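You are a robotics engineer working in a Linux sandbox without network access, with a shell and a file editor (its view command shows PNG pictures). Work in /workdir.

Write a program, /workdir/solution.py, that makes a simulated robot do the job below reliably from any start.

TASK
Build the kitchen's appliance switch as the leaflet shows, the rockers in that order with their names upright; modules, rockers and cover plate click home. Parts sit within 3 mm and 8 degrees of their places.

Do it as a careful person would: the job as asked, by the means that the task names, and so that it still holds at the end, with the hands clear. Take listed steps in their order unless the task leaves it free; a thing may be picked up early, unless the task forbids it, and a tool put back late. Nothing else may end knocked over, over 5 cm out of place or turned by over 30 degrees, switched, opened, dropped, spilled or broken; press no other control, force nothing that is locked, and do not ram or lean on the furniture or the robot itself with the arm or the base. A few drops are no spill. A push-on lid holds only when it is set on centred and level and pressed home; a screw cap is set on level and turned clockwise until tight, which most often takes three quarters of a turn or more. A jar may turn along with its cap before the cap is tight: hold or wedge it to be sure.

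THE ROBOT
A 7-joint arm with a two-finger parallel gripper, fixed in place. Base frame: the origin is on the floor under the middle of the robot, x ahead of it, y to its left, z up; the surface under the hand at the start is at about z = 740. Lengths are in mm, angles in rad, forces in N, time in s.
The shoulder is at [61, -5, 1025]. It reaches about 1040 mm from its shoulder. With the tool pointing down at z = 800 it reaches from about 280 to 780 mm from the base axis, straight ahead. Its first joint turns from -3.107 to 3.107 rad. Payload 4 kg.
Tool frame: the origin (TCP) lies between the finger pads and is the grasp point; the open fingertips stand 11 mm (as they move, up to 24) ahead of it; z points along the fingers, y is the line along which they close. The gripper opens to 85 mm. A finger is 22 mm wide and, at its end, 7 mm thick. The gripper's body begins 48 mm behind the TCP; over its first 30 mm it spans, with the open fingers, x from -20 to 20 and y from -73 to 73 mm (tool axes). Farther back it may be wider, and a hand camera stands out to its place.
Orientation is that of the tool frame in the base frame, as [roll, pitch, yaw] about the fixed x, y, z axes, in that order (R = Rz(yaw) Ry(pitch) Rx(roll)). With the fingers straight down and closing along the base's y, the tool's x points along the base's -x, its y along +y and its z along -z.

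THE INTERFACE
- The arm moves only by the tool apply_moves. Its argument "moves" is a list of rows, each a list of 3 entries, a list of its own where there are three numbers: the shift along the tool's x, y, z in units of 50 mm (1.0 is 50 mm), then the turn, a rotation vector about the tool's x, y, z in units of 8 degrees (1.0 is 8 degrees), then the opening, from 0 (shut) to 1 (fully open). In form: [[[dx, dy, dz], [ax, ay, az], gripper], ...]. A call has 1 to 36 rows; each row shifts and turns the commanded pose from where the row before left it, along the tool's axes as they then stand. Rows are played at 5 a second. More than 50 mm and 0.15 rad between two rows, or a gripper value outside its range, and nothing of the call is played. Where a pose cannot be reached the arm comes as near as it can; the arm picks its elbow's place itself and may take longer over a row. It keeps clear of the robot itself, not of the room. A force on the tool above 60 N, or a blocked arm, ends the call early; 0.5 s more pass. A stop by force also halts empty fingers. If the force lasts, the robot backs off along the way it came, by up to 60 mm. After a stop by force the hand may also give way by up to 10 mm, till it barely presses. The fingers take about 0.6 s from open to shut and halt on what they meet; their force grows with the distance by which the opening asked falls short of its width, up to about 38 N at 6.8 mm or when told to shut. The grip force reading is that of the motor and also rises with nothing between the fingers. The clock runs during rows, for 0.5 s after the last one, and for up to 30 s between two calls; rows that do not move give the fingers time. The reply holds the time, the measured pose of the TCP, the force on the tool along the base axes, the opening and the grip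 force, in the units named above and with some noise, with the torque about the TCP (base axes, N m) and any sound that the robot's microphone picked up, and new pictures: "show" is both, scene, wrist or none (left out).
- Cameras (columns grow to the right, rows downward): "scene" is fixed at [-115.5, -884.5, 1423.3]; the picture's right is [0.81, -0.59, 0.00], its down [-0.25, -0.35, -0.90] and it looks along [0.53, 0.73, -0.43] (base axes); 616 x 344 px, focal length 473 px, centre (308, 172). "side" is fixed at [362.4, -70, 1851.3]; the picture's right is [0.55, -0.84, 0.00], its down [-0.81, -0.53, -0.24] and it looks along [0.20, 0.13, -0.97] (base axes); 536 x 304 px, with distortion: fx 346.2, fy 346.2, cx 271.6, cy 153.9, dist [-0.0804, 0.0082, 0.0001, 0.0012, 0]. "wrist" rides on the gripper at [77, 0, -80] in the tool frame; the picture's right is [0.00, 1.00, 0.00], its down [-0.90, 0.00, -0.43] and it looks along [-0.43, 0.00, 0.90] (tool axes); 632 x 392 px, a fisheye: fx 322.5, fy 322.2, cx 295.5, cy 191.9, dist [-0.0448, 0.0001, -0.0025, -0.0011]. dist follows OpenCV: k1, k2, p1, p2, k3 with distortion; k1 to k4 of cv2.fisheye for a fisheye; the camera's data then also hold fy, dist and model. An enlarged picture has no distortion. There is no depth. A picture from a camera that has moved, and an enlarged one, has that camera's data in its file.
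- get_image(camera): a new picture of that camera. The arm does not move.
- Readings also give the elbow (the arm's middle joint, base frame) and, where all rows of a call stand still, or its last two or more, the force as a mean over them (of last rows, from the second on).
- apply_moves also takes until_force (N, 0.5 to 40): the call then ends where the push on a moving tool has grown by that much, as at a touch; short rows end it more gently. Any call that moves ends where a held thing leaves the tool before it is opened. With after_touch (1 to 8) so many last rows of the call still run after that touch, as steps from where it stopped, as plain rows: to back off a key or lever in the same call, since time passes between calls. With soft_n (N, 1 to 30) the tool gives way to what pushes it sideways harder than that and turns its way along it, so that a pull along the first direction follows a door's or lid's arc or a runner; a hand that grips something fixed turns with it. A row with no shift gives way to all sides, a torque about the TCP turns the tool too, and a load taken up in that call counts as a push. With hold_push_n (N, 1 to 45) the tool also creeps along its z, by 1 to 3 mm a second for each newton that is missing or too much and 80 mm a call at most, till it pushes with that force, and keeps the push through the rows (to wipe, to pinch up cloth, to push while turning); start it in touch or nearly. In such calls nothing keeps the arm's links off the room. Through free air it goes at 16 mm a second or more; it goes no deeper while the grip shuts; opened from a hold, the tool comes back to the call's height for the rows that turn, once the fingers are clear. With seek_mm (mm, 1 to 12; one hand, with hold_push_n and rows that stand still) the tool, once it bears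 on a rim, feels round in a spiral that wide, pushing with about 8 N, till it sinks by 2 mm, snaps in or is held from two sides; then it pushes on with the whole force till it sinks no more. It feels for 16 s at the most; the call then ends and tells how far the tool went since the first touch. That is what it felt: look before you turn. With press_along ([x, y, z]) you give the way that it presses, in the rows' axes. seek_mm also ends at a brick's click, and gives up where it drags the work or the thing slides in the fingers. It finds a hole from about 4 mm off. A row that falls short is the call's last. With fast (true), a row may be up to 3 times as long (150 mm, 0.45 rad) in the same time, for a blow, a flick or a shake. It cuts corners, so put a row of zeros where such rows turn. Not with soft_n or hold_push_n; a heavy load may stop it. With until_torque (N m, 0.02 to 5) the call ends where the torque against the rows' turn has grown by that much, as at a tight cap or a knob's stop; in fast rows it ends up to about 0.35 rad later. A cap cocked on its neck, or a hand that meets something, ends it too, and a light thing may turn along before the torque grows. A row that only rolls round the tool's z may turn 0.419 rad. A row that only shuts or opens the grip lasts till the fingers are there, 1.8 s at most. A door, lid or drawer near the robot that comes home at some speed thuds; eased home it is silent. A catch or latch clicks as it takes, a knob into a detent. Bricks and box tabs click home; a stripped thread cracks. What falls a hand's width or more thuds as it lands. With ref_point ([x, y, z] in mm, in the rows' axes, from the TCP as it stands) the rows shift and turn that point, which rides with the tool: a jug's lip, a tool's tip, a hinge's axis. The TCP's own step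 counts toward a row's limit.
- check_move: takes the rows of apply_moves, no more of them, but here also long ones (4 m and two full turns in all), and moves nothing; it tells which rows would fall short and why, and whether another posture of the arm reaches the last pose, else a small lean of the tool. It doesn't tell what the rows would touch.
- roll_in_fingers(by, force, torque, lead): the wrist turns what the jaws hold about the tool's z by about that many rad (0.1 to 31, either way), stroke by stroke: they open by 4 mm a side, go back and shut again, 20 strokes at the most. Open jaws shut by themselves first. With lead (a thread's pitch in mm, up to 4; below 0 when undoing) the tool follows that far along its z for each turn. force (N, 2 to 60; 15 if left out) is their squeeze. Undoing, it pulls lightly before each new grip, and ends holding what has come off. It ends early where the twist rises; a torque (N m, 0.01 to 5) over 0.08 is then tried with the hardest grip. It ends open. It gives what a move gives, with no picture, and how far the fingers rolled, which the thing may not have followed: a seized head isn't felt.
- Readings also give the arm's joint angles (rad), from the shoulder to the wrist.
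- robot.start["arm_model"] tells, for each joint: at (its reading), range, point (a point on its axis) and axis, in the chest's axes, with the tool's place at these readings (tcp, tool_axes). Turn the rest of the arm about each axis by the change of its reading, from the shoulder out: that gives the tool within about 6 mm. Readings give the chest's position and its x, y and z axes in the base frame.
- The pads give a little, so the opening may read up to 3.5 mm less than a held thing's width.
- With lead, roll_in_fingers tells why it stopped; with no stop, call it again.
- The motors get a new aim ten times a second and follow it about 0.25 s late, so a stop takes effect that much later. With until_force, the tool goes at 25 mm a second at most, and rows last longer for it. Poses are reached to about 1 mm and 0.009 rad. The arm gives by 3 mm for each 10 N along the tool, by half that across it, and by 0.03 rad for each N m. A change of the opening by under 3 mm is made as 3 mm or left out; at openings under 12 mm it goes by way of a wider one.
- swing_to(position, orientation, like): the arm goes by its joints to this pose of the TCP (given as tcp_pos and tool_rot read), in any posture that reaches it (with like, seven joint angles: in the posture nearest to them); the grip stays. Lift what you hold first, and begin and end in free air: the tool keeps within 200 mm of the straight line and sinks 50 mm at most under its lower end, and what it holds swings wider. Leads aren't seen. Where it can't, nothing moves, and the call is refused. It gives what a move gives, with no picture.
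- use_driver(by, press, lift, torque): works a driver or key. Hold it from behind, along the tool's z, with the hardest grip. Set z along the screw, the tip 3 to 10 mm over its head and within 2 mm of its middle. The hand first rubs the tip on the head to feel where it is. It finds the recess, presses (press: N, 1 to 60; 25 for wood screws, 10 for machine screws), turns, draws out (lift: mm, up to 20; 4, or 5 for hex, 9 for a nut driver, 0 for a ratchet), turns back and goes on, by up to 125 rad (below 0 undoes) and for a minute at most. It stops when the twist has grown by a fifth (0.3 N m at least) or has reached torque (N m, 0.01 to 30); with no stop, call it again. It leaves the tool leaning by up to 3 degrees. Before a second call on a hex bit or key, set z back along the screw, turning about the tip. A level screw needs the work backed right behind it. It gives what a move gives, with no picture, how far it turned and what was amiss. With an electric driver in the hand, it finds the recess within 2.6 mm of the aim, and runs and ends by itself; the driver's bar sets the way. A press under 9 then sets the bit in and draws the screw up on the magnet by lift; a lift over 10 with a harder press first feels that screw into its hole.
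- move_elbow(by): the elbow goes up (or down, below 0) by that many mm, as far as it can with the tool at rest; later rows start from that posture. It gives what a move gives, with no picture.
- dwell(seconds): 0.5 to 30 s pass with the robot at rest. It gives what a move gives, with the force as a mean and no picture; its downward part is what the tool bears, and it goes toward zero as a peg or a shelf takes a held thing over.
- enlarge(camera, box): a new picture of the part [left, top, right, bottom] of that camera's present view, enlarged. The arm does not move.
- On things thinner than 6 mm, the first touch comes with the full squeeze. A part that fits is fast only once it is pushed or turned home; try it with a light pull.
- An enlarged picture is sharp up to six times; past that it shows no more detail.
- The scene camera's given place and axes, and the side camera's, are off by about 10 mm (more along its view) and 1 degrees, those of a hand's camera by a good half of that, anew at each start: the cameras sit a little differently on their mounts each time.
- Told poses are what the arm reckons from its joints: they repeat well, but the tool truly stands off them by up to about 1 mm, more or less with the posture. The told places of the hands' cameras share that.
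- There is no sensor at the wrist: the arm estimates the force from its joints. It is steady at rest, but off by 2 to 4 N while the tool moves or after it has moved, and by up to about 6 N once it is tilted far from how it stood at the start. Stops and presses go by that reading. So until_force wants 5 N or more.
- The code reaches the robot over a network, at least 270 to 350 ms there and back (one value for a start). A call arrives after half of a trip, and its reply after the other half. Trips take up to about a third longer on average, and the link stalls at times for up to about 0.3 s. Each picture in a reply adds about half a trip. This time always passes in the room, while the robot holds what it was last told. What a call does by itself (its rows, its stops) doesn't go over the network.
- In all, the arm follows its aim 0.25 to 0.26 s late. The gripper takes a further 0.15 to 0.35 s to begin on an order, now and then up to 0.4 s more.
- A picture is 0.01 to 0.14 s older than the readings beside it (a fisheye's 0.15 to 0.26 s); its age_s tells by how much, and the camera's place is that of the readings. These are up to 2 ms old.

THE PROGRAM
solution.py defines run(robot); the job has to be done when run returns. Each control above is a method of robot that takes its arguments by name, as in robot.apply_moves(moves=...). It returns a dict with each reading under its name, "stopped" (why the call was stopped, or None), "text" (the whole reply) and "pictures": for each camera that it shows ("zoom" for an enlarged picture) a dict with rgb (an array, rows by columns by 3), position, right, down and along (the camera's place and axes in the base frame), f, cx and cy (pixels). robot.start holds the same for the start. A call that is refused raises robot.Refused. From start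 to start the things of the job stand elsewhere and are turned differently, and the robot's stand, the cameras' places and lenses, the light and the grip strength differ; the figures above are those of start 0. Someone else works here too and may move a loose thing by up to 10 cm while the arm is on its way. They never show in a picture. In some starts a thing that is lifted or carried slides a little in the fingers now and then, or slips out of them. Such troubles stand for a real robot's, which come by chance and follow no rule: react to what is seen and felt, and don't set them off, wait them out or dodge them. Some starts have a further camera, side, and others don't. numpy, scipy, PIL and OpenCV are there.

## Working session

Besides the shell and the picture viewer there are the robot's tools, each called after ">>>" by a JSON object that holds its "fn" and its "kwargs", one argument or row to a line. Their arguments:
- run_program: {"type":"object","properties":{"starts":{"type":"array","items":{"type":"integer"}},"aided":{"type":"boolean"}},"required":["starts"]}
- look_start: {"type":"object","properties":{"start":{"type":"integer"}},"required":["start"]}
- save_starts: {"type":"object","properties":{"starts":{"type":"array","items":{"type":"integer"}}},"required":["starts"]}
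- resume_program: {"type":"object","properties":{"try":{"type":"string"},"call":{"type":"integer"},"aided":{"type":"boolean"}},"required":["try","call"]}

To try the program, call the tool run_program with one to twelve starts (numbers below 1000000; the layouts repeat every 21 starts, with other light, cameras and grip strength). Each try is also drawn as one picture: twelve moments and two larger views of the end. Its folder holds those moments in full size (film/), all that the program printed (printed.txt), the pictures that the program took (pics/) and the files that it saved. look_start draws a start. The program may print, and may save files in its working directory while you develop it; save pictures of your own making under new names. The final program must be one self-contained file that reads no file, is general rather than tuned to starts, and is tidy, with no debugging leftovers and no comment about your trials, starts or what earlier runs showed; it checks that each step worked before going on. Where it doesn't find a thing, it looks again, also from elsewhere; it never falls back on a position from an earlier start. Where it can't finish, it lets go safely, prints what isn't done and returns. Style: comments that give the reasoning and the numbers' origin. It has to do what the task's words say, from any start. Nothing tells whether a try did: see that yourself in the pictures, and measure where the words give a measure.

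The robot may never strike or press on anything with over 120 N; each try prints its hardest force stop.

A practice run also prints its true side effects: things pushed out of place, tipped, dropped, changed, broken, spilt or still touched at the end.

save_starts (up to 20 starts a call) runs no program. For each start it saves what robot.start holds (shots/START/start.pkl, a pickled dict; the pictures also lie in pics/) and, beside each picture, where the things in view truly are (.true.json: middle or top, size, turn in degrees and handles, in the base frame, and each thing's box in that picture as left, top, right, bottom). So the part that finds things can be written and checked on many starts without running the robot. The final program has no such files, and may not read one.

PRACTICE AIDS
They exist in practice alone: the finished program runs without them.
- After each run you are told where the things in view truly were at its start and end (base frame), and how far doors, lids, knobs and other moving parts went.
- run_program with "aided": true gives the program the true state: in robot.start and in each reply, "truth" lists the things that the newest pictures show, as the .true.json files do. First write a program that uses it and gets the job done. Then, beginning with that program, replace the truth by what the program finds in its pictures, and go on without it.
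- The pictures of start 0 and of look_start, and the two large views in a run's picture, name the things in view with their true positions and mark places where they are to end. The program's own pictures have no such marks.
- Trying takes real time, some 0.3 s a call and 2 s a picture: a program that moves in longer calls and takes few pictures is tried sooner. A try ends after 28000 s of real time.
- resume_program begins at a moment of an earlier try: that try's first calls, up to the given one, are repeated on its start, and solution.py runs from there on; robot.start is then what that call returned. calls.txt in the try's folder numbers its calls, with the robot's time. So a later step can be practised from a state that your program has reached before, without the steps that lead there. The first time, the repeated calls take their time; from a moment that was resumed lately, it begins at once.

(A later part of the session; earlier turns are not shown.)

```bash
cd /workdir && cat dev/src/10_base.py dev/src/20_shapes.py dev/src/30_view.py
```

```text
"""Build the five-gang appliance switch that the leaflet shows.

The hand camera finds every part by fitting its known outline to enlarged
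pictures. A part that lies on its side, or too far out for a hand that points
straight down, is first set upright on a free spot. Each part is then taken
from above, measured again in the fingers over its seat, set in and pressed
until it snaps. Lengths are in mm, angles in rad, forces in N; a pose is a
4 x 4 matrix in the robot's base frame unless its name says otherwise.
"""
import itertools
from contextlib import suppress
from functools import cached_property

import cv2
import numpy as np
from scipy import ndimage
from scipy.optimize import least_squares, linear_sum_assignment
from scipy.spatial import ConvexHull
from scipy.spatial.transform import Rotation

DEG = np.pi / 180
X, Y, Z = np.eye(3)


class Trouble(Exception):
    """A step did not work; the caller may look again and try otherwise."""


# ---------------------------------------------------------------- geometry

def pose(rotation=np.eye(3), position=(0, 0, 0)):
    matrix = np.eye(4)
    matrix[:3, :3], matrix[:3, 3] = rotation, position
    return matrix


def shift(*position):
    return pose(position=np.ravel(position))


def turn(vector):
    return pose(Rotation.from_rotvec(vector).as_matrix())


def nudge(step):
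    """The pose of a six-vector: a shift, then a rotation vector."""
    return shift(step[:3]) @ turn(step[3:])


def inverse(matrix):
    return pose(matrix[:3, :3].T, -matrix[:3, :3].T @ matrix[:3, 3])


def carry(matrix, points):
    return np.asarray(points) @ matrix[:3, :3].T + matrix[:3, 3]


def difference(a, b):
    """The six-vector that leads from pose a to pose b, in a's axes."""
    step = inverse(a) @ b
    return np.r_[step[:3, 3], Rotation.from_matrix(step[:3, :3]).as_rotvec()]


def length(vectors):
    return np.linalg.norm(vectors, axis=-1)


def unit(vectors):
    return vectors / np.maximum(length(vectors), 1e-9)[..., None]


def wrap(angle):
    return (angle + np.pi) % (2 * np.pi) - np.pi


def heading(vector):
    return np.arctan2(vector[1], vector[0])


def swing(a, b):
    """The shortest rotation vector that takes unit vector a to unit vector b."""
    axis = np.cross(a, b)
    if length(axis) < 1e-9 and a @ b < 0:
        return np.pi * unit(np.cross(a, a[[1, 2, 0]] + [0.1, 0, 0]))
    return unit(axis) * np.arctan2(length(axis), a @ b)


def ring(half_x, half_y, z, x=0.0, y=0.0):
    """The corners of a level rectangle."""
    return np.array([[x + i * half_x, y + j * half_y, z]
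                     for i, j in ((-1, -1), (1, -1), (1, 1), (-1, 1))], float)


def block(x0, x1, y0, y1, z0, z1):
    return np.array(list(itertools.product((x0, x1), (y0, y1), (z0, z1))), float)


# ---------------------------------------------------------------- the things

def wires(*rings):
    """The edges round each ring of corners, and from each ring to the next."""
    rings = np.array(rings)
    around = np.stack([rings, np.roll(rings, -1, 1)], 2).reshape(-1, 2, 3)
    across = np.stack([rings[:-1], rings[1:]], 2).reshape(-1, 2, 3)
    return np.vstack([around, across])


def circle(radius, x, z):
    angles = np.arange(12) * 30 * DEG
    return wires(np.c_[x + radius * np.cos(angles), radius * np.sin(angles), np.full(12, z)])


def walls(outer_x, outer_y, inner_x, inner_y, z0, z1):
    """Four blocks round a rectangular opening."""
    half = [block(-outer_x, outer_x, inner_y, outer_y, z0, z1),
            block(inner_x, outer_x, -outer_y, outer_y, z0, z1)]
    return half + [corners * [-1, -1, 1] for corners in half]


def faces(corners):
    """The planes (outward normal, offset) that bound a convex solid."""
    return np.unique(ConvexHull(corners).equations.round(6), axis=0)


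def hidden(points, eye, solids, depth=1.0):
    """Whether a solid lies on the line from the eye, up to `depth` times the way to each point."""
    result = np.zeros(points.shape[:-1], bool)
    for planes in solids:
        # The solid counts as 0.1 mm smaller, so that it does not hide its own edges.
        height = eye @ planes[:, :3].T + planes[:, 3] + 0.1
        climb = (points - eye) @ planes[:, :3].T
        share = -height / np.where(np.abs(climb) < 1e-9, 1e-9, climb)
        result |= np.where(climb < -1e-9, share, 0).max(-1) < np.where(climb >= -1e-9, share, depth).min(-1)
    return result


class Shape:
    """A rigid thing: convex solids, the edges that a picture may show, and how to hold it.

    A grip is (middle, closing axis, width, half size of the faces that the pads meet).
    A mark tells front from back: (its middle, how far to either side of that the surface is plain).
    """

    def __init__(self, name, solids, edges, grips=(), mark=None):
        self.name, self.solids, self.grips, self.mark = name, solids, grips, mark
        self.planes = [faces(corners) for corners in solids]
        self.corners = np.vstack(solids)
        low, high = self.corners.min(0), self.corners.max(0)
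        self.middle, self.radius = (low + high) / 2, length(high - low) / 2
        self.long = self.radius > 60
        self.edges = edges = np.vstack(edges)
        spans = edges[:, 1] - edges[:, 0]
        self.step = 1.3 + self.radius / 25      # between edge points, and between the places of a search
        counts = np.ceil(length(spans) / self.step).astype(int)
        self.points = np.vstack([edge[0] + np.outer((np.arange(count) + 0.5) / count, span)
                                 for edge, span, count in zip(edges, spans, counts)])
        self.directions = np.repeat(unit(spans), counts, 0)
        # Points in and closely round the thing: there a picture shows either it or the table.
        rim = 4 + self.radius / 10
        self.cloud = np.random.default_rng(0).uniform(low - rim, high + rim, (250, 3))
        # A loose part may lie on any side, upright first; the long ones do not stand on end.
        sides = [side for side in (-Z, Z, X, -X, Y, -Y) if abs(side @ (high - low)) < 60] if grips else [-Z]
        self.rests = [self.rest(side) for side in sides]

    def rest(self, side):
        """The pose of the thing as it lies with that side on the plane z = 0, over the origin."""
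        planes = faces(self.corners - self.middle)
        lowest = planes[np.argmax(planes[:, :3] @ side / -planes[:, 3])]
        return shift(0, 0, -lowest[3]) @ turn(swing(lowest[:3], -Z)) @ shift(-self.middle)

    def joined(self, part, offset):
        """This shape with a part mounted on it."""
        return Shape(self.name, self.solids + [carry(offset, corners) for corners in part.solids],
                     [self.edges, carry(offset, part.edges)], self.grips)


# The kit's sizes, measured from close pictures. x runs along the row of five
# and y away from the reader; a part's origin is in the face that it is seated on.
PITCH = 25.0
WINDOWS = PITCH * np.arange(-2, 3)
ARROW = np.array([[0, -45, -40], [15, -33, -40], [-15, -33, -40]], float)

BOX = Shape(        # with its board; the origin is in the middle of the box's top
    "box",
    [block(-115, 115, -50, 50, -52, -40), block(-78, -72, -3, 3, 0, 7), block(72, 78, -3, 3, 0, 7),
     *walls(88, 29, 66, 23, -40, 0)],
    [wires(ring(115, 50, -52), ring(115, 50, -40)), wires(ring(88, 29, -40), ring(88, 29, 0)),
     wires(ring(66, 23, -40), ring(66, 23, 0)), wires(ARROW), circle(3, -75, 0), circle(3, 75, 0)],
    mark=((0, -38, -40), 22))

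FRAME = Shape(
    "frame",
    walls(84, 25, 60.8, 18.3, 0, 8) + [block(x + 10.8, x + 14.2, -19, 19, 0, 7.5) for x in WINDOWS[:4]],
    [wires(ring(84, 25, 0), ring(84, 25, 8)), circle(3.6, -75, 8), circle(3.6, 75, 8)]
    + [wires(ring(*size, x)) for x in WINDOWS for size in ((11.8, 19.3, 8), (10.8, 18.3, 7), (10.8, 18.3, 0))],
    [((0, 0, 4), Y, 50.0, (84, 0, 4)), ((0, 0, 4), X, 28.4, (0, 18, 4))])

FLANGE = [ring(12, 21, 0), ring(12, 21, 8)]
BODY = [ring(10.5, 18, 0), ring(10.5, 18, -25.4), ring(8.9, 16.4, -27)]
NUB = [ring(6, 10, 8), ring(6, 10, 11.8), ring(4.8, 8.8, 13)]
MODULE = Shape(
    "module",
    [np.vstack(rings) for rings in (FLANGE, BODY, NUB)],
    [wires(*rings) for rings in (FLANGE, BODY, NUB)],
    [((0, 0, 4), Y, 42.0, (12, 0, 4)), ((0, 0, 4), X, 24.0, (0, 21, 4)), ((0, 0, -7), Z, 40.0, (5, 9, 0)),
     ((0, 13, 4), X, 24.0, (0, 8, 4)), ((0, -13, 4), X, 24.0, (0, 8, 4))])

CAP = [ring(11.5, 15, 0), ring(11.5, 15, 11), ring(10.5, 14, 12)]
NAME_BAR = ring(6, 1.5, 12, y=9)
ROCKER = Shape(
    "rocker",
    [np.vstack(CAP)],
    [wires(*CAP), wires(NAME_BAR), wires(ring(6.3, 10.3, 0)), wires(ring(7.3, 11.3, 0))],
    [((0, 0, 6), Y, 30.0, (11, 0, 6)), ((0, 0, 6), X, 23.0, (0, 15, 6)), ((0, 0, 6), Z, 12.0, (10, 14, 0))],
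    mark=((0, 9, 12), 8.3))

COVER = Shape(
    "cover",
    walls(88, 29, 62.5, 16, 17, 20) + walls(88, 29, 85, 26, 0, 17),
    [wires(ring(88, 29, 0), ring(88, 29, 20)), wires(ring(62.5, 16, 20)),
     wires(ring(86, 27, 0)), wires(ring(84.5, 25.5, 16.5)), wires(ring(63.5, 17, 17))],
    [((0, 0, 10), Y, 58.0, (88, 0, 10)), ((75, 0, 15), X, 25.5, (0, 16, 5)), ((-75, 0, 15), X, 25.5, (0, 16, 5))])

# An A3 sheet that leans back on its foot plate; the origin is under the middle of its lower edge.
SHEET = shift(0, 0, 8) @ turn(60 * DEG * X)
PAGE = carry(SHEET, ring(210, 148.5, 0, y=148.5))
LEAFLET = Shape("leaflet", [np.vstack([PAGE, PAGE + [0, 4, 0], block(-210, 210, 0, 193, 0, 0)])], [wires(PAGE)])
# On the sheet: the middle of the row of rockers in the view 'from above', and its pitch.
PANEL, PANEL_PITCH = np.array([126.0, 62.0, 0.0]), 15.0


def fingertip(gap):
    """How far the tips stand ahead of the TCP: the fingers swing on links of 57 mm."""
    return np.sqrt(57.15 ** 2 - (gap / 2 - 5.6) ** 2) - 32.75


def finger_solids(gap):
    """What hides things from the hand camera: pads, their backs and the links, in tool axes."""
    tip, face = fingertip(gap), gap / 2
    half = [block(-11.5, 11.5, face - 0.3, face + 8, tip - 40, tip + 0.5),
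            block(-9, 9, face + 6, face + 17, tip - 45, tip - 4),
            np.vstack([block(-16, 16, face - 2, face + 30, tip - 60, tip - 42), block(-20, 20, 5, 74, -95, -85)])]
    return half + [corners * [1, -1, 1] for corners in half]


class Thing:
    """Something on the bench or in the fingers."""

    def __init__(self, shape, place, name=None, fallen=False):
        self.shape, self.place, self.name = shape, place, name or shape.name
        self.loose = bool(shape.grips)
        self.fallen = fallen    # it does not lie flat on the bench, but on or against something

    @property
    def middle(self):
        return carry(self.place, self.shape.middle)

    @property
    def up(self):
        """The upward direction in the thing's own axes."""
        return self.place[2, :3]

    @property
    def rest(self):
        """That rest of its shape which is nearest to how it lies."""
        return max(self.shape.rests, key=lambda rest: rest[2, :3] @ self.up)

    @property
    def solids(self):
        return [carry(self.place, corners) for corners in self.shape.solids]

    def distance(self, points):
        """How far these points are from the thing, at least."""
        local = carry(inverse(self.place), points)
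        result = length(local - self.shape.middle) - self.shape.radius
        near = result < 100
        exact = np.min([(local[near] @ planes[:, :3].T + planes[:, 3]).max(-1) for planes in self.shape.planes], 0)
        result[near] = np.maximum(result[near], exact)
        return result


# ---------------------------------------------------------------- pictures

ANY_WAY = [10, 10, 10, 0.1, 0.1, 0.2]      # how far a thing that need not lie flat may be from a guess
TOP_TINTS = np.array([0.10, 0.23])          # of the bench's green top, in white light


def sample(image, pixels):
    """The image's values at these places, blended between pixels; zero outside."""
    flat = pixels.reshape(-1, pixels.shape[-2], 2).astype(np.float32)
    values = cv2.remap(image, flat, None, cv2.INTER_LINEAR)
    return values.reshape(pixels.shape[:-1] + image.shape[2:])


def blur(image, sigma):
    return cv2.GaussianBlur(image, (0, 0), sigma)


def tints(rgb):
    """How far green outweighs red, and how far blue; as logarithms, which shadows do not change."""
    logs = np.log(rgb + 3)
    return logs[..., 1:2] - logs[..., ::2]


def square(reach, step, across=X, along=Y):
    """A grid of offsets in a plane."""
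    marks = np.arange(-round(reach / step), round(reach / step) + 1) * step
    return np.array([i * across + j * along for i in marks for j in marks])


def flat_spread(height, tilt=None):
    """How far a thing that lies on a plane may be from a guess: anywhere along it, hardly off it."""
    tilt = tilt or 0.003 + 0.002 * height
    return [10, 10, height, tilt, tilt, 0.2]


def distinct(scored, count, angle):
    """The first so many poses of a list of (score, pose) that are turned from each other by this angle."""
    chosen = []
    for _, place in scored:
        if all(np.trace(place[:3, :3].T @ other[:3, :3]) < 1 + 2 * np.cos(angle) for other in chosen):
            chosen.append(place)
        if len(chosen) == count:
            break
    return chosen


class View:
    """A picture from the hand camera, plain (fisheye) or enlarged, and what blocks its sight."""

    def __init__(self, picture, gains, mount, tool, gap):
        axes = Rotation.from_matrix(np.array([picture[key] for key in ("right", "down", "along")]).T)
        self.told = pose(axes.as_matrix(), picture["position"])
        self.camera = self.told @ mount
        self.eye = self.camera[:3, 3]
        self.focal = np.array([picture["f"], picture.get("fy", picture["f"])])
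        self.centre = np.array([picture["cx"], picture["cy"]]) - 0.5
        self.bend = np.r_[1, picture["dist"]] if picture.get("model") == "fisheye" else None
        self.rgb, self.gains = np.float32(picture["rgb"]) * gains, gains
        self.size = np.array(self.rgb.shape[1::-1])
        # A camera's grain grows with the root of the brightness, so in the root it is even.
        self.root = blur(np.sqrt(self.rgb + 4), 1.0)
        self.slopes = [cv2.Sobel(self.root, cv2.CV_32F, i, 1 - i, scale=1 / 8) for i in (1, 0)]
        self.grain = float(np.median(length(np.dstack(self.slopes))))
        self.fingers = [carry(tool, corners) for corners in finger_solids(gap)]
        self.screens = list(self.fingers)

    def project(self, points):
        local = carry(inverse(self.camera), points)
        if self.bend is None:
            return local[..., :2] / np.maximum(local[..., 2:], 1) * self.focal + self.centre
        angle = np.minimum(np.arctan2(length(local[..., :2]), local[..., 2]), 1.4)
        radius = angle * np.polyval(self.bend[::-1], angle ** 2)
        return unit(local[..., :2]) * radius[..., None] * self.focal + self.centre

    def ground(self, pixels, z):
        """Where the rays of these pixels meet the level z."""
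        flat = (np.asarray(pixels, float) - self.centre) / self.focal
        if self.bend is not None:
            angles = np.linspace(0, 1.4, 200)
            angle = np.interp(length(flat), angles * np.polyval(self.bend[::-1], angles ** 2), angles)
            flat = unit(flat) * np.tan(angle)[..., None]
        rays = np.insert(flat, 2, 1, -1) @ self.camera[:3, :3].T
        return self.eye + rays * ((z - self.eye[2]) / np.minimum(rays[..., 2], -1e-3))[..., None]

    @property
    def pixels(self):
        return np.stack(np.meshgrid(*map(np.arange, self.size)), -1)

    def white_balance(self, z):
        """The gains that take out the colour cast of light and camera, judged by the bench's top at this level.

        Under any cast the top is the greenest large surface below the hand, by about 0.3 over paper or wood.
        """
        rgb = blur(self.rgb, 2)
        below = length(self.ground(self.pixels, z)[..., :2] - self.eye[:2]) < 400
        found = tints(rgb[below & (rgb.min(-1) > 20) & (rgb.max(-1) < 250)])
        top = found[np.abs(found.sum(1) - np.percentile(found.sum(1), 82)) < 0.12]
        return np.float32(np.insert(np.exp(np.median(top, 0) - TOP_TINTS), 1, 1))

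    def changes(self, earlier, z):
        """For each pixel, from -1 where it looks as in an earlier view from this pose to 1 where it does not."""
        then = sample(earlier.root, earlier.project(self.ground(self.pixels, z)))
        then *= np.median(self.root / np.maximum(then, 1), (0, 1))      # the exposure may differ
        # The two poses may differ by 1 mm, so a pixel may look like any of its neighbours.
        near = np.ones((5, 5), np.uint8)
        excess = np.maximum(self.root - cv2.dilate(then, near), cv2.erode(then, near) - self.root).max(-1)
        return np.clip((excess - 0.5) / 0.3, -1, np.where(cv2.erode(then, near).min(-1) > 1, self.foreign, -1))

    def scale(self, point):
        """Pixels for each mm, at this point."""
        return self.focal[0] / length(point - self.eye)

    def holds(self, points, margin=4):
        """Whether these points are inside the picture; a fisheye's ends 58 degrees off its axis."""
        pixels = self.project(points)
        return (((pixels > margin) & (pixels < self.size - 1 - margin)).all(-1)
                & (unit(points - self.eye) @ self.camera[:3, 2] > np.cos(58 * DEG)))

    def shows(self, points):
        return self.holds(points) & ~hidden(points, self.eye, [faces(corners) for corners in self.screens])

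    def paint(self, solids):
        """The mask of the pixels that these solids cover."""
        mask = np.zeros(self.rgb.shape[:2], np.uint8)
        for corners in solids:
            # A fisheye bends straight edges, so points along them are projected too.
            points = np.linspace(corners[:, None], corners[None], 7).reshape(-1, 3)
            points = points[unit(points - self.eye) @ self.camera[:3, 2] > 0.2]
            if len(points) > 2:
                cv2.fillConvexPoly(mask, cv2.convexHull(self.project(points).round().astype(np.int32)), 1)
        return mask > 0

    @cached_property
    def foreign(self):
        """For each pixel, from -1 where it shows the bench's green top to 1 where it does not.

        Hue tells more than brightness, which shadows change. Sunlight tints the
        top in patches, so each pixel is compared with the green ones round it.
        """
        rgb = blur(self.rgb, 0.8 if self.bend is not None else 2.5)
        look = np.dstack([tints(rgb), np.log(rgb[..., 1] + 3) / 7])
        green = (look[..., 0] > 0) & (look[..., 1] > 0.07) & (look[..., 0] + look[..., 1] > 0.22)
        if green.mean() < 0.02:
            return np.ones(green.shape, np.float32)
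        usual = np.median(look[green], 0)
        odd = length(look - usual) / 2
        for _ in range(3):
            weight = (green & (odd < 0.1)).astype(np.float32)[..., None]
            wide = blur(cv2.resize(np.dstack([(look - usual) * weight, weight]), None, fx=1 / 8, fy=1 / 8,
                                   interpolation=cv2.INTER_AREA), 3 if self.bend is not None else 10)
            odd = length(look - usual - cv2.resize(wide[..., :3] / (wide[..., 3:] + 0.02), tuple(self.size)))
        return np.clip((odd - 0.14) / 0.05, -1, 1).astype(np.float32)

    def outline(self, shape, place, others=True):
        """The shape's edge points that are in sight, their pixels, and the edges' normals there."""
        points = carry(place, shape.points)
        seen = ~hidden(shape.points, carry(inverse(place), self.eye), shape.planes)
        if others:
            seen &= self.shows(points)
        pixels = self.project(points[seen])
        along = unit(self.project(carry(place, shape.points + 0.1 * shape.directions)[seen]) - pixels)
        return points[seen], pixels, along[:, ::-1] * [1, -1]

    def ridges(self, pixels, normals, reach):
        """Where picture edges cross each normal, in pixels from its point, and how clearly (0 to 1)."""
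        steps = np.arange(-reach - 2, reach + 3.0)
        spots = pixels[:, None] + steps[:, None] * normals[:, None]
        along = normals[:, None, ::-1] * [1, -1]
        profile = sum(sample(self.root, spots + aside * along) for aside in (-3, -1.5, 0, 1.5, 3)) / 5
        slope = length(profile[:, 2:] - profile[:, :-2]) / 2
        before, here, after = slope[:, :-2], slope[:, 1:-1], slope[:, 2:]
        peak = (here > before) & (here >= after)
        offsets = steps[2:-2] + 0.5 * peak * (before - after) / np.minimum(before - 2 * here + after, -1e-6)
        return offsets, peak * here ** 3 / (here ** 3 + (2 * self.grain) ** 3)

    def contrast(self, shape, place, offsets=np.zeros((1, 3))):
        """How well the shape parts 'not table' from 'table' (1 at best), for each shift of it."""
        inside = hidden(shape.cloud, carry(inverse(place), self.eye), shape.planes, 9.0)
        values = sample(self.clear_foreign, self.project(carry(place, shape.cloud) + offsets[:, None]))
        return (values[:, inside].mean(1) - values[:, ~inside].mean(1)) / 2

    def marked(self, shape, place):
        """From 0.3 if the shape's mark stands out where it should, to -0.3 if it does so at the other end."""
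        if shape.mark is None:
            return 0.0
        # A mark stands out all along a line of 8 mm, by 3 or more; lettering has gaps, which leave about 1.
        (middle, aside), evidence = shape.mark, []
        row = middle + np.outer([-aside, aside, *range(-4, 5)], X)
        for points in (row, row * [-1, -1, 1]):
            looks = sample(self.root, self.project(carry(place, points)))
            seen = self.shows(carry(place, points)) & ~hidden(points, carry(inverse(place), self.eye), shape.planes)
            evidence.append(min(length(looks[2:, None] - looks[:2]).min() / 4, 1) - 0.5 if seen.all() else 0)
        return 0.4 * evidence[0] - 0.2 * evidence[1]

    def favour(self, shape, place):
        """What decides between poses that fit alike: the mark, and that the flat frame seldom turns on its back."""
        return self.marked(shape, place) / 2 - 0.2 * (shape is FRAME and place[2, 2] < 0)

    def either_face(self, place, spread):
        """The frame's pose and share, decided between its two faces: only the upper one has chamfered windows."""
        turned = place @ shift(2 * FRAME.middle) @ turn(np.pi * X)
        places = sorted((place, turned), key=lambda place: place[:3, 2] @ (place[:3, 3] - self.eye))
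        upper, lower = (self.fit(FRAME, place, spread, reach=1.5)[:2] for place in places)
        # From close by, faint chamfers cost a fit up to 15 % of its share, and lacking ones over 25 %.
        return upper if upper[1] > 0.78 * lower[1] else lower

    @cached_property
    def clear_foreign(self):
        return self.foreign * ~self.paint(self.screens)

    def edge_scores(self, shape, places, offsets, step):
        """How well the shape's edges lie along the picture's, for each place at each offset (a grid `step` mm wide)."""
        sx, sy = self.slopes
        sigma = max(1.0, 0.4 * step * self.scale(carry(places[0], shape.middle)))
        # The doubled angle of the picture's slope tells an edge's direction, whichever side is brighter.
        tensor = blur(np.dstack([(sx * sx - sy * sy).sum(2), 2 * (sx * sy).sum(2), (sx * sx + sy * sy).sum(2)]), sigma)
        field = tensor[..., :2] / (tensor[..., 2:] + (2 * self.grain) ** 2) * ~self.paint(self.screens)[..., None]
        scores = []
        for place in places:
            points, _, normals = self.outline(shape, place, others=False)
            doubled = np.c_[normals[:, 0] ** 2 - normals[:, 1] ** 2, 2 * normals[:, 0] * normals[:, 1]]
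            scores.append((sample(field, self.project(points[::2] + offsets[:, None])) * doubled[::2]).sum(2).mean(1))
        return np.array(scores)

    def search(self, shape, places, offsets, step, on_table, others=()):
        """The best score and pose for each place, the best first. Other views of the same thing count as well."""
        scores = np.mean([view.edge_scores(shape, places, offsets, step) for view in (self, *others)], 0)
        if on_table:
            scores += [self.contrast(shape, place, offsets) / (1 + len(others)) for place in places]
        return [(scores[i].max(), shift(offsets[scores[i].argmax()]) @ places[i]) for i in np.argsort(-scores.max(1))]

    def search_all_round(self, shape, point, sunk, others=()):
        """The pose of a thing near this point that may be tilted in any way, and its share of edge points that fit.

        Round each rest many poses are scored coarsely; the best are shaken, less and less, and scored more finely.
        `sunk` tells how deep a pose would lie inside the bench or the work.
        """
        random, ray, fits = np.random.default_rng(0), unit(point - self.eye), []
        for rest in shape.rests:
            places = [shift(point) @ turn(random.normal(0, [0.35, 0.35, 0])) @ turn(random.uniform(0, 2 * np.pi) * Z)
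                      @ pose(rest[:3, :3]) @ shift(-shape.middle) for _ in range(400)]
            for step, shake in zip(np.geomspace(shape.radius / 6, shape.step / 2, 4), (0.15, 0.08, 0.04, 0)):
                offsets = np.vstack([square(2 * step, step) + 2 * step * depth * ray
                                     for depth in ((-1, 0, 1) if others else (0,))])
                found = self.search(shape, places, offsets, step, True, others)
                best = distinct((entry for entry in found if sunk(entry[1]) < 2 * step + 4), 5, 0.25) or [found[0][1]]
                places = best + [shift(carry(place, shape.middle) + ray * random.normal(0, 100 * shake))
                                 @ turn(random.normal(0, shake, 3)) @ pose(place[:3, :3]) @ shift(-shape.middle)
                                 for place in best for _ in range(30)]
            fits += [self.fit(shape, place, ANY_WAY, reach=1.5 * shape.step, others=others) for place in best]
        fits = [(place, share * (sunk(place) < (4 if others else 10)), count) for place, share, count in fits]

        def merit(place, share, count):
            looks = self.contrast(shape, place)[0] / 2 + sum(view.favour(shape, place) for view in (self, *others))
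            # Seen edge-on, a flat part would fit any straight line; so the more points fit, the better.
            return (share - 0.6 + looks / (1 + len(others))) * np.sqrt(count)

        return max(fits, key=lambda fit: merit(*fit))[:2]

    def fit(self, shape, guess, spread, axes=np.eye(3), reach=4.0, others=()):
        """Draw the shape's edges onto those of this view and the others, from up to `reach` mm off.

        `spread` is how far the guess may be off (three shifts, three turns, along `axes`).
        Gives the pose, the share of the edge points in sight that lie on an edge, and their number.
        """
        anchor = pose(axes, carry(guess, shape.middle))
        local, step, place = inverse(anchor) @ guess, np.zeros(6), guess
        probes = np.array([0.01] * 3 + [1e-4] * 3)
        for wideness in np.r_[np.linspace(1, 0, 8), 0, 0]:
            stiffness, force, hits = np.diag(np.power(spread, -2.0)), -step / np.square(spread), []
            for view in (self, *others):
                # Edges are found to a pixel or so, and the parts' own are rounded by a few tenths of a mm.
                widest, finest = np.maximum([2, 1.2], np.array([reach / 2, 0.25]) * view.scale(anchor[:3, 3]))
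                width = finest * (widest / finest) ** wideness
                points, pixels, normals = view.outline(shape, place)
                if len(points) < 20:
                    continue
                offsets, clearness = view.ridges(pixels, normals, int(2.5 * width) + 1)
                pull = clearness * np.exp(-0.5 * (offsets / width) ** 2)
                aim = (pull * offsets).sum(1) / (pull.sum(1) + 1e-9)
                # In a wide search whole edges err alike, so the guess must count for more there.
                weight = np.minimum(pull.sum(1), 1) * finest / width ** 3
                own = carry(inverse(place), points)
                rates = np.array([((view.project(carry(anchor @ nudge(step + change) @ local, own)) - pixels)
                                   * normals).sum(1) for change in np.diag(probes)]) / probes[:, None]
                stiffness += (rates * weight) @ rates.T
                force += (rates * weight) @ aim
                hits.extend(pull.max(1))
            if not hits:
                return guess, 0.0, 0
            step = step + np.linalg.solve(stiffness, force)
            place = anchor @ nudge(step) @ local
        return place, float(np.mean(hits)), len(hits)
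```

```bash
cd /workdir && cat dev/src/40_arm.py
```

```text
# ---------------------------------------------------------------- the arm

DOWN = turn(np.pi * X)      # fingers straight down, the camera toward +x
HAND_LENGTH = 310           # from the wrist's centre to the TCP, by the arm's model
# The arm swings its elbow aside when a wrist joint comes within about 0.3 rad
# of its end or the upper arm stands upright, it is slow and soft when stretched,
# and a wrist that straightens may flip over; so plans keep inside this.
JOINT_LOW = np.array([-2.7, 0.15, -2.7, 0.22, -1.85, 0.24, -2.65])
JOINT_HIGH = np.array([2.7, 1.9, 2.7, 2.33, 1.85, 1.82, 2.65])
SLACK = 0.06        # on a path, which does not end in quite the posture that was planned for its goal
ROW_MM, ROW_RAD = 45.0, 0.14    # a little under the limits of one row


def hand_spheres(gap):
    """Spheres (x, y, z, radius in tool axes) that cover fingers, links, body and camera."""
    tip, face = fingertip(gap), gap / 2
    half = [(x, face + 3.75, tip - back, 4.0) for x in (-7, 0, 7) for back in (4, 13, 23, 33)]
    half += [(0, face + 8, tip - 13, 7.5), (0, face + 9, tip - 27, 8.5), (0, face + 14, tip - 41, 12)]
    # The outer link runs from the finger's heel to a knuckle that swings forward as the fingers shut.
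    heel, knuckle = np.array([face + 25.7, tip - 51]), np.array([57.5 + gap / 16, -63.5 - gap / 3.6])
    half += [(x, *spot, 10.5) for x in (-6, 6) for spot in np.linspace(heel, knuckle, 4)]
    half += [(x, *spot, 11) for x in (-12, 12) for spot in np.linspace([face + 8, tip - 45], [13, -77], 4)]
    half += [(0, 42, -82, 20), (0, 12, -92, 38), (55, 22, -140, 29)]
    middle = [(0, 0, -125, 47), (0, 0, -165, 51), (84, 0, -96, 26), (-42, 0, -100, 33)]
    half = np.array(half, float)
    return np.vstack([half, half * [1, -1, 1, 1], middle])


class Chain:
    """The arm's kinematics, for many postures at once."""

    def __init__(self, start):
        model = start["arm_model"]
        chest = pose(np.array(start["chest axes"]).T, start["chest position"])
        self.zero = np.array(model["at"])
        self.points = carry(chest, model["point"])
        self.axes = unit(np.array(model["axis"]) @ chest[:3, :3].T)
        self.cross = np.array([np.cross(np.eye(3), axis) for axis in self.axes])
        axes = Rotation.from_matrix(np.array(model["tool_axes"]).T).as_matrix()
        self.tool = chest @ pose(axes, model["tcp"])
        self.hub = self.points[0] * [1, 1, 0]       # on the floor, under the first joint

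    def forward(self, joints):
        """The tool's poses, and each joint's point and axis."""
        moved = np.tile(np.eye(4), (len(joints), 1, 1))
        link = moved.copy()
        points, axes = np.empty((2, len(joints), 7, 3))
        for i, (point, cross) in enumerate(zip(self.points, self.cross)):
            points[:, i] = moved[:, :3, :3] @ point + moved[:, :3, 3]
            axes[:, i] = moved[:, :3, :3] @ self.axes[i]
            angle = (joints[:, i] - self.zero[i])[:, None, None]
            link[:, :3, :3] = np.eye(3) + np.sin(angle) * cross + (1 - np.cos(angle)) * (cross @ cross)
            link[:, :3, 3] = point - link[:, :3, :3] @ point
            moved = moved @ link
        return moved @ self.tool, points, axes

    def approach(self, joints, goals, rounds, free=np.ones(7)):
        """Move toward the goals by least joint motion, as the arm itself does.

        Gives the joints, their points, and whether each goal was met.
        """
        for i in range(rounds + 1):
            tools, points, axes = self.forward(joints)
            twist = Rotation.from_matrix(goals[:, :3, :3] @ tools[:, :3, :3].transpose(0, 2, 1))
            error = np.hstack([(goals[:, :3, 3] - tools[:, :3, 3]) / 1000, twist.as_rotvec()])
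            if i == rounds:
                break
            lever = np.cross(axes, tools[:, None, :3, 3] - points) / 1000
            columns = np.concatenate([lever, axes], 2) * free[:, None]
            square = columns.transpose(0, 2, 1) @ columns + 2e-5 * np.eye(6)
            step = (columns @ np.linalg.solve(square, error[..., None]))[..., 0]
            joints = joints + step / np.maximum(1, np.abs(step).max(1, keepdims=True) / 0.35)
        return joints, points, (length(error[:, :3]) < 0.002) & (length(error[:, 3:]) < 0.01)

    def solve(self, goals, slack=0.0):
        """Postures with the elbow on top for these tool poses, their points, and which are inside the limits."""
        wrist = goals[:, :3, 3] - HAND_LENGTH * goals[:, :3, 2] - self.hub
        bearing = np.arctan2(wrist[:, 1], wrist[:, 0])
        joints = np.tile([0, 0.8, 0, 1.2, 0, 1.0, 0], (len(goals), 1))
        joints[:, 0] = bearing
        joints[:, 6] = wrap(self.twists(goals) + heading((goals[:, :3, 3] - self.hub).T) - bearing)
        joints, points, met = self.approach(joints, goals, 16, np.array([1, 1, 0.3, 1, 1, 1, 1]))
        return joints, points, met & (self.excess(joints) < slack).all(1)

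    @staticmethod
    def excess(joints):
        """How far each joint is outside the planning limits."""
        return np.maximum(JOINT_LOW - joints, joints - JOINT_HIGH)

    def twists(self, tools):
        return self.to_polar(tools)[:, 5]

    def to_polar(self, tools):
        """Radius, bearing, height, the tool's lean (a level rotation vector) and its twist.

        Lean and twist count from 'straight down, camera outward', where the last
        joint is at zero; a path that is straight in these numbers suits the arm.
        """
        offset = tools[:, :3, 3] - self.hub
        bearing = heading(offset.T)
        local = Rotation.from_rotvec(np.outer(-bearing, Z)).as_matrix() @ tools[:, :3, :3]
        axis = np.cross(-Z, local[:, :, 2])
        lean = unit(axis) * np.arctan2(length(axis), -local[:, 2, 2])[:, None]
        upright = Rotation.from_rotvec(-lean).as_matrix() @ local
        return np.c_[length(offset[:, :2]), bearing, offset[:, 2], lean[:, :2], heading(upright[:, :, 0].T)]

    def from_polar(self, polar):
        radius, bearing, height, lean_x, lean_y, twist = np.atleast_2d(polar).T
        rotation = (Rotation.from_rotvec(np.outer(bearing, Z))
                    * Rotation.from_rotvec(np.c_[lean_x, lean_y, 0 * twist])
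                    * Rotation.from_rotvec(np.outer(twist, Z)))
        tools = np.tile(np.eye(4), (len(radius), 1, 1))
        tools[:, :3, :3] = rotation.as_matrix() @ DOWN[:3, :3]
        tools[:, :3, 3] = self.hub + np.c_[radius * np.cos(bearing), radius * np.sin(bearing), height]
        return tools

    @staticmethod
    def spheres(points):
        """Centres of spheres along upper arm, forearm and wrist."""
        spans = [(1, 3, np.linspace(0.3, 1, 8)), (3, 5, np.linspace(0.15, 1, 7)), (5, 6, np.array([0.3, 0.6]))]
        return np.concatenate([points[:, None, a] + (points[:, b] - points[:, a])[:, None] * share[:, None]
                               for a, b, share in spans], 1)


def line(a, b, step_mm=ROW_MM):
    """Poses on the straight way from a to b, one for each row."""
    step = difference(a, b)
    count = int(np.ceil(max(length(step[:3]) / step_mm, length(step[3:]) / ROW_RAD, 1e-6)))
    return [a @ nudge(step * (i + 1) / count) for i in range(count)]


def through(corners, poses):
    """Poses, one for each row, on straight legs between corners whose coordinates `poses` turns into tool poses."""
    path = []
    for here, there in zip(corners, corners[1:]):
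        fine = poses(np.linspace(here, there, 9))
        steps = np.array([difference(a, b) for a, b in zip(fine, fine[1:])])
        count = int(np.ceil(8 * max(length(steps[:, :3]).max() / ROW_MM, length(steps[:, 3:]).max() / ROW_RAD) - 0.01))
        # Each later leg begins with a row at rest, or the lagging arm would cut the corner.
        if count:
            path += list(poses(np.linspace(here, there, count + 1)))[not path:]
    return path


class Arm:
    """Plays paths on the robot and keeps its latest readings."""

    def __init__(self, robot):
        self.robot, self.chain = robot, Chain(robot.start)
        self.snapped = False
        self.note(robot.start)
        # Rows count from the commanded pose, which differs from the measured one under load.
        self.aim, self.opening = self.tool, 85.0

    def note(self, reply):
        self.tool = pose(Rotation.from_euler("xyz", reply["tool_rot"]).as_matrix(), reply["tcp_pos"])
        self.joints, self.gap = np.array(reply["joint angles"]), reply["finger_gap"]
        self.push = reply["ft_force"][2]
        self.snapped |= "snap" in str(reply.get("heard"))

    def order(self, control, **arguments):
        try:
            reply = control(**arguments)
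        except self.robot.Refused as refusal:
            raise Trouble(f"the robot refused a move ({refusal})") from None
        self.note(reply)
        return reply["stopped"]

    def play(self, path, opening=None, **options):
        """Follow the poses, one a row; gives the reason if the robot stopped early."""
        if opening is not None:
            self.opening = float(np.clip(opening, 0, 85))
        steps = [difference(a, b) for a, b in zip([self.aim] + path, path)]
        rows = [[(step[:3] / 50).tolist(), (step[3:] / (8 * DEG)).tolist(), self.opening / 85] for step in steps]
        for first in range(0, len(rows), 36):
            stopped = self.order(self.robot.apply_moves, moves=rows[first:first + 36], **options)
            if stopped:
                self.aim = self.tool
                return stopped
        self.aim = path[-1]
        return None

    def off(self, goal):
        return length(self.tool[:3, 3] - goal[:3, 3])

    def settle(self):
        """Pressing moves the commanded pose by an unknown amount; a free tool at rest shows where it is."""
        if self.off(self.aim) > 2.5:
            self.play([self.aim] * 3)       # a stretched arm is slow to come to rest
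        if self.off(self.aim) > 2.5 and abs(self.push) < 8:
            self.aim = self.tool

    def follow(self, path, opening=None):
        """A move through free air."""
        stopped = self.play(path, opening)
        if not stopped:
            self.settle()
            if self.aim is not path[-1]:
                stopped = self.play(line(self.aim, path[-1]))
        if stopped or self.off(path[-1]) > 8:
            self.aim = self.tool
            raise Trouble(f"the arm did not get there ({stopped or 'out of reach'})")

    def go(self, goal):
        self.follow(line(self.aim, goal))

    def grip(self, opening):
        self.play([self.aim], opening)

    def rise(self, height):
        """Go straight up. The robot also stops where open fingers come off a press; then go the rest of the way."""
        goal = shift(0, 0, height) @ self.aim
        if "left the tool" in str(self.play(line(self.aim, goal, 25))):
            self.play(line(self.aim, goal, 25))
        self.settle()

    def feel(self, goal, force=8, speed=25):
        """Go toward the goal until something resists; whether it did. The force reading wanders by 4 N."""
        return bool(self.play(line(self.aim, goal, speed / 5), until_force=force))

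    def lift_elbow(self):
        """Plans count on an elbow on top of the arm, but it drifts aside over many moves."""
        points = self.chain.forward(self.joints[None])[1][0]
        aside = unit(np.cross(Z, points[5] - points[1])) @ (points[3] - points[1])
        if abs(aside) > 70:
            self.order(self.robot.move_elbow, by=200)

    def unwind(self, height):
        """No path leads out of a posture beyond the limits: go up to this height, and by the joints to a plain one."""
        if self.chain.excess(self.joints).max() < SLACK:
            return
        self.rise(max(0, height - self.aim[2, 3]))
        plain = self.chain.from_polar([520, heading(self.tool[:3, 3] - self.chain.hub), height, 0, 0, 0])
        self.order(self.robot.swing_to, position=plain[0, :3, 3].tolist(), like=self.chain.solve(plain)[0][0].tolist(),
                   orientation=Rotation.from_matrix(plain[0, :3, :3]).as_euler("xyz").tolist())
        self.aim = self.tool

    def ways(self, joints, start, goal):
        """Paths from start to goal. Low ones come first, so that a part which slips has not far to fall."""
        chain = self.chain
        a, b = chain.to_polar(np.array([start, goal]))
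        a[5] = joints[6] + wrap(a[5] - joints[6])
        seeds = np.repeat([joints, chain.solve(goal[None])[0][0]], 2, 0)
        for lift in (None, 0, 40, 90, 160, 250, 340):
            corners = np.array([a, a, b, b])
            if lift is not None:
                corners[1:3, 2] = max(a[2], b[2]) + lift
            # A hand that leans far must change its lean as the arm draws in; then straight by the joints is best.
            postures, _, met = chain.approach(seeds, chain.from_polar(corners), 8)
            yield through(corners, chain.from_polar)
            if met.all():
                yield through(postures, lambda postures: chain.forward(postures)[0])
            for radius in (600, 480):
                corners[1:3, 0] = radius
                yield through(corners, chain.from_polar)

    def route(self, joints, start, goal, room):
        """A path from start to goal that the arm can follow with room to spare, or None.

        `room` tells for tool poses and arm points how far they stay from everything.
        """
        for way in self.ways(joints, start, goal):
            if self.rehearse(joints, [start, *way, goal], room):
                return way + [goal]
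        return None

    def rehearse(self, joints, path, room):
        """Whether all of this path is in reach and as free as its ends, up to 20 mm."""
        tools = np.array([a @ nudge(difference(a, b) * share) for a, b in zip(path, path[1:]) for share in (0, 0.5)]
                         + path[-1:])
        free = room(tools, None)
        if free.min() < min(20, free[0] - 2, free[-1] - 2):
            return False
        postures, skeletons, allowed = joints[None], [], np.maximum(self.chain.excess(joints), 0) + SLACK
        for tool in tools:
            postures, points, met = self.chain.approach(postures, tool[None], 3)
            if not met[0] or (self.chain.excess(postures) > allowed).any():
                return False
            skeletons.append(points[0])
        free = room(None, np.array(skeletons))
        return free.min() >= min(0, free[0] - 2)
```

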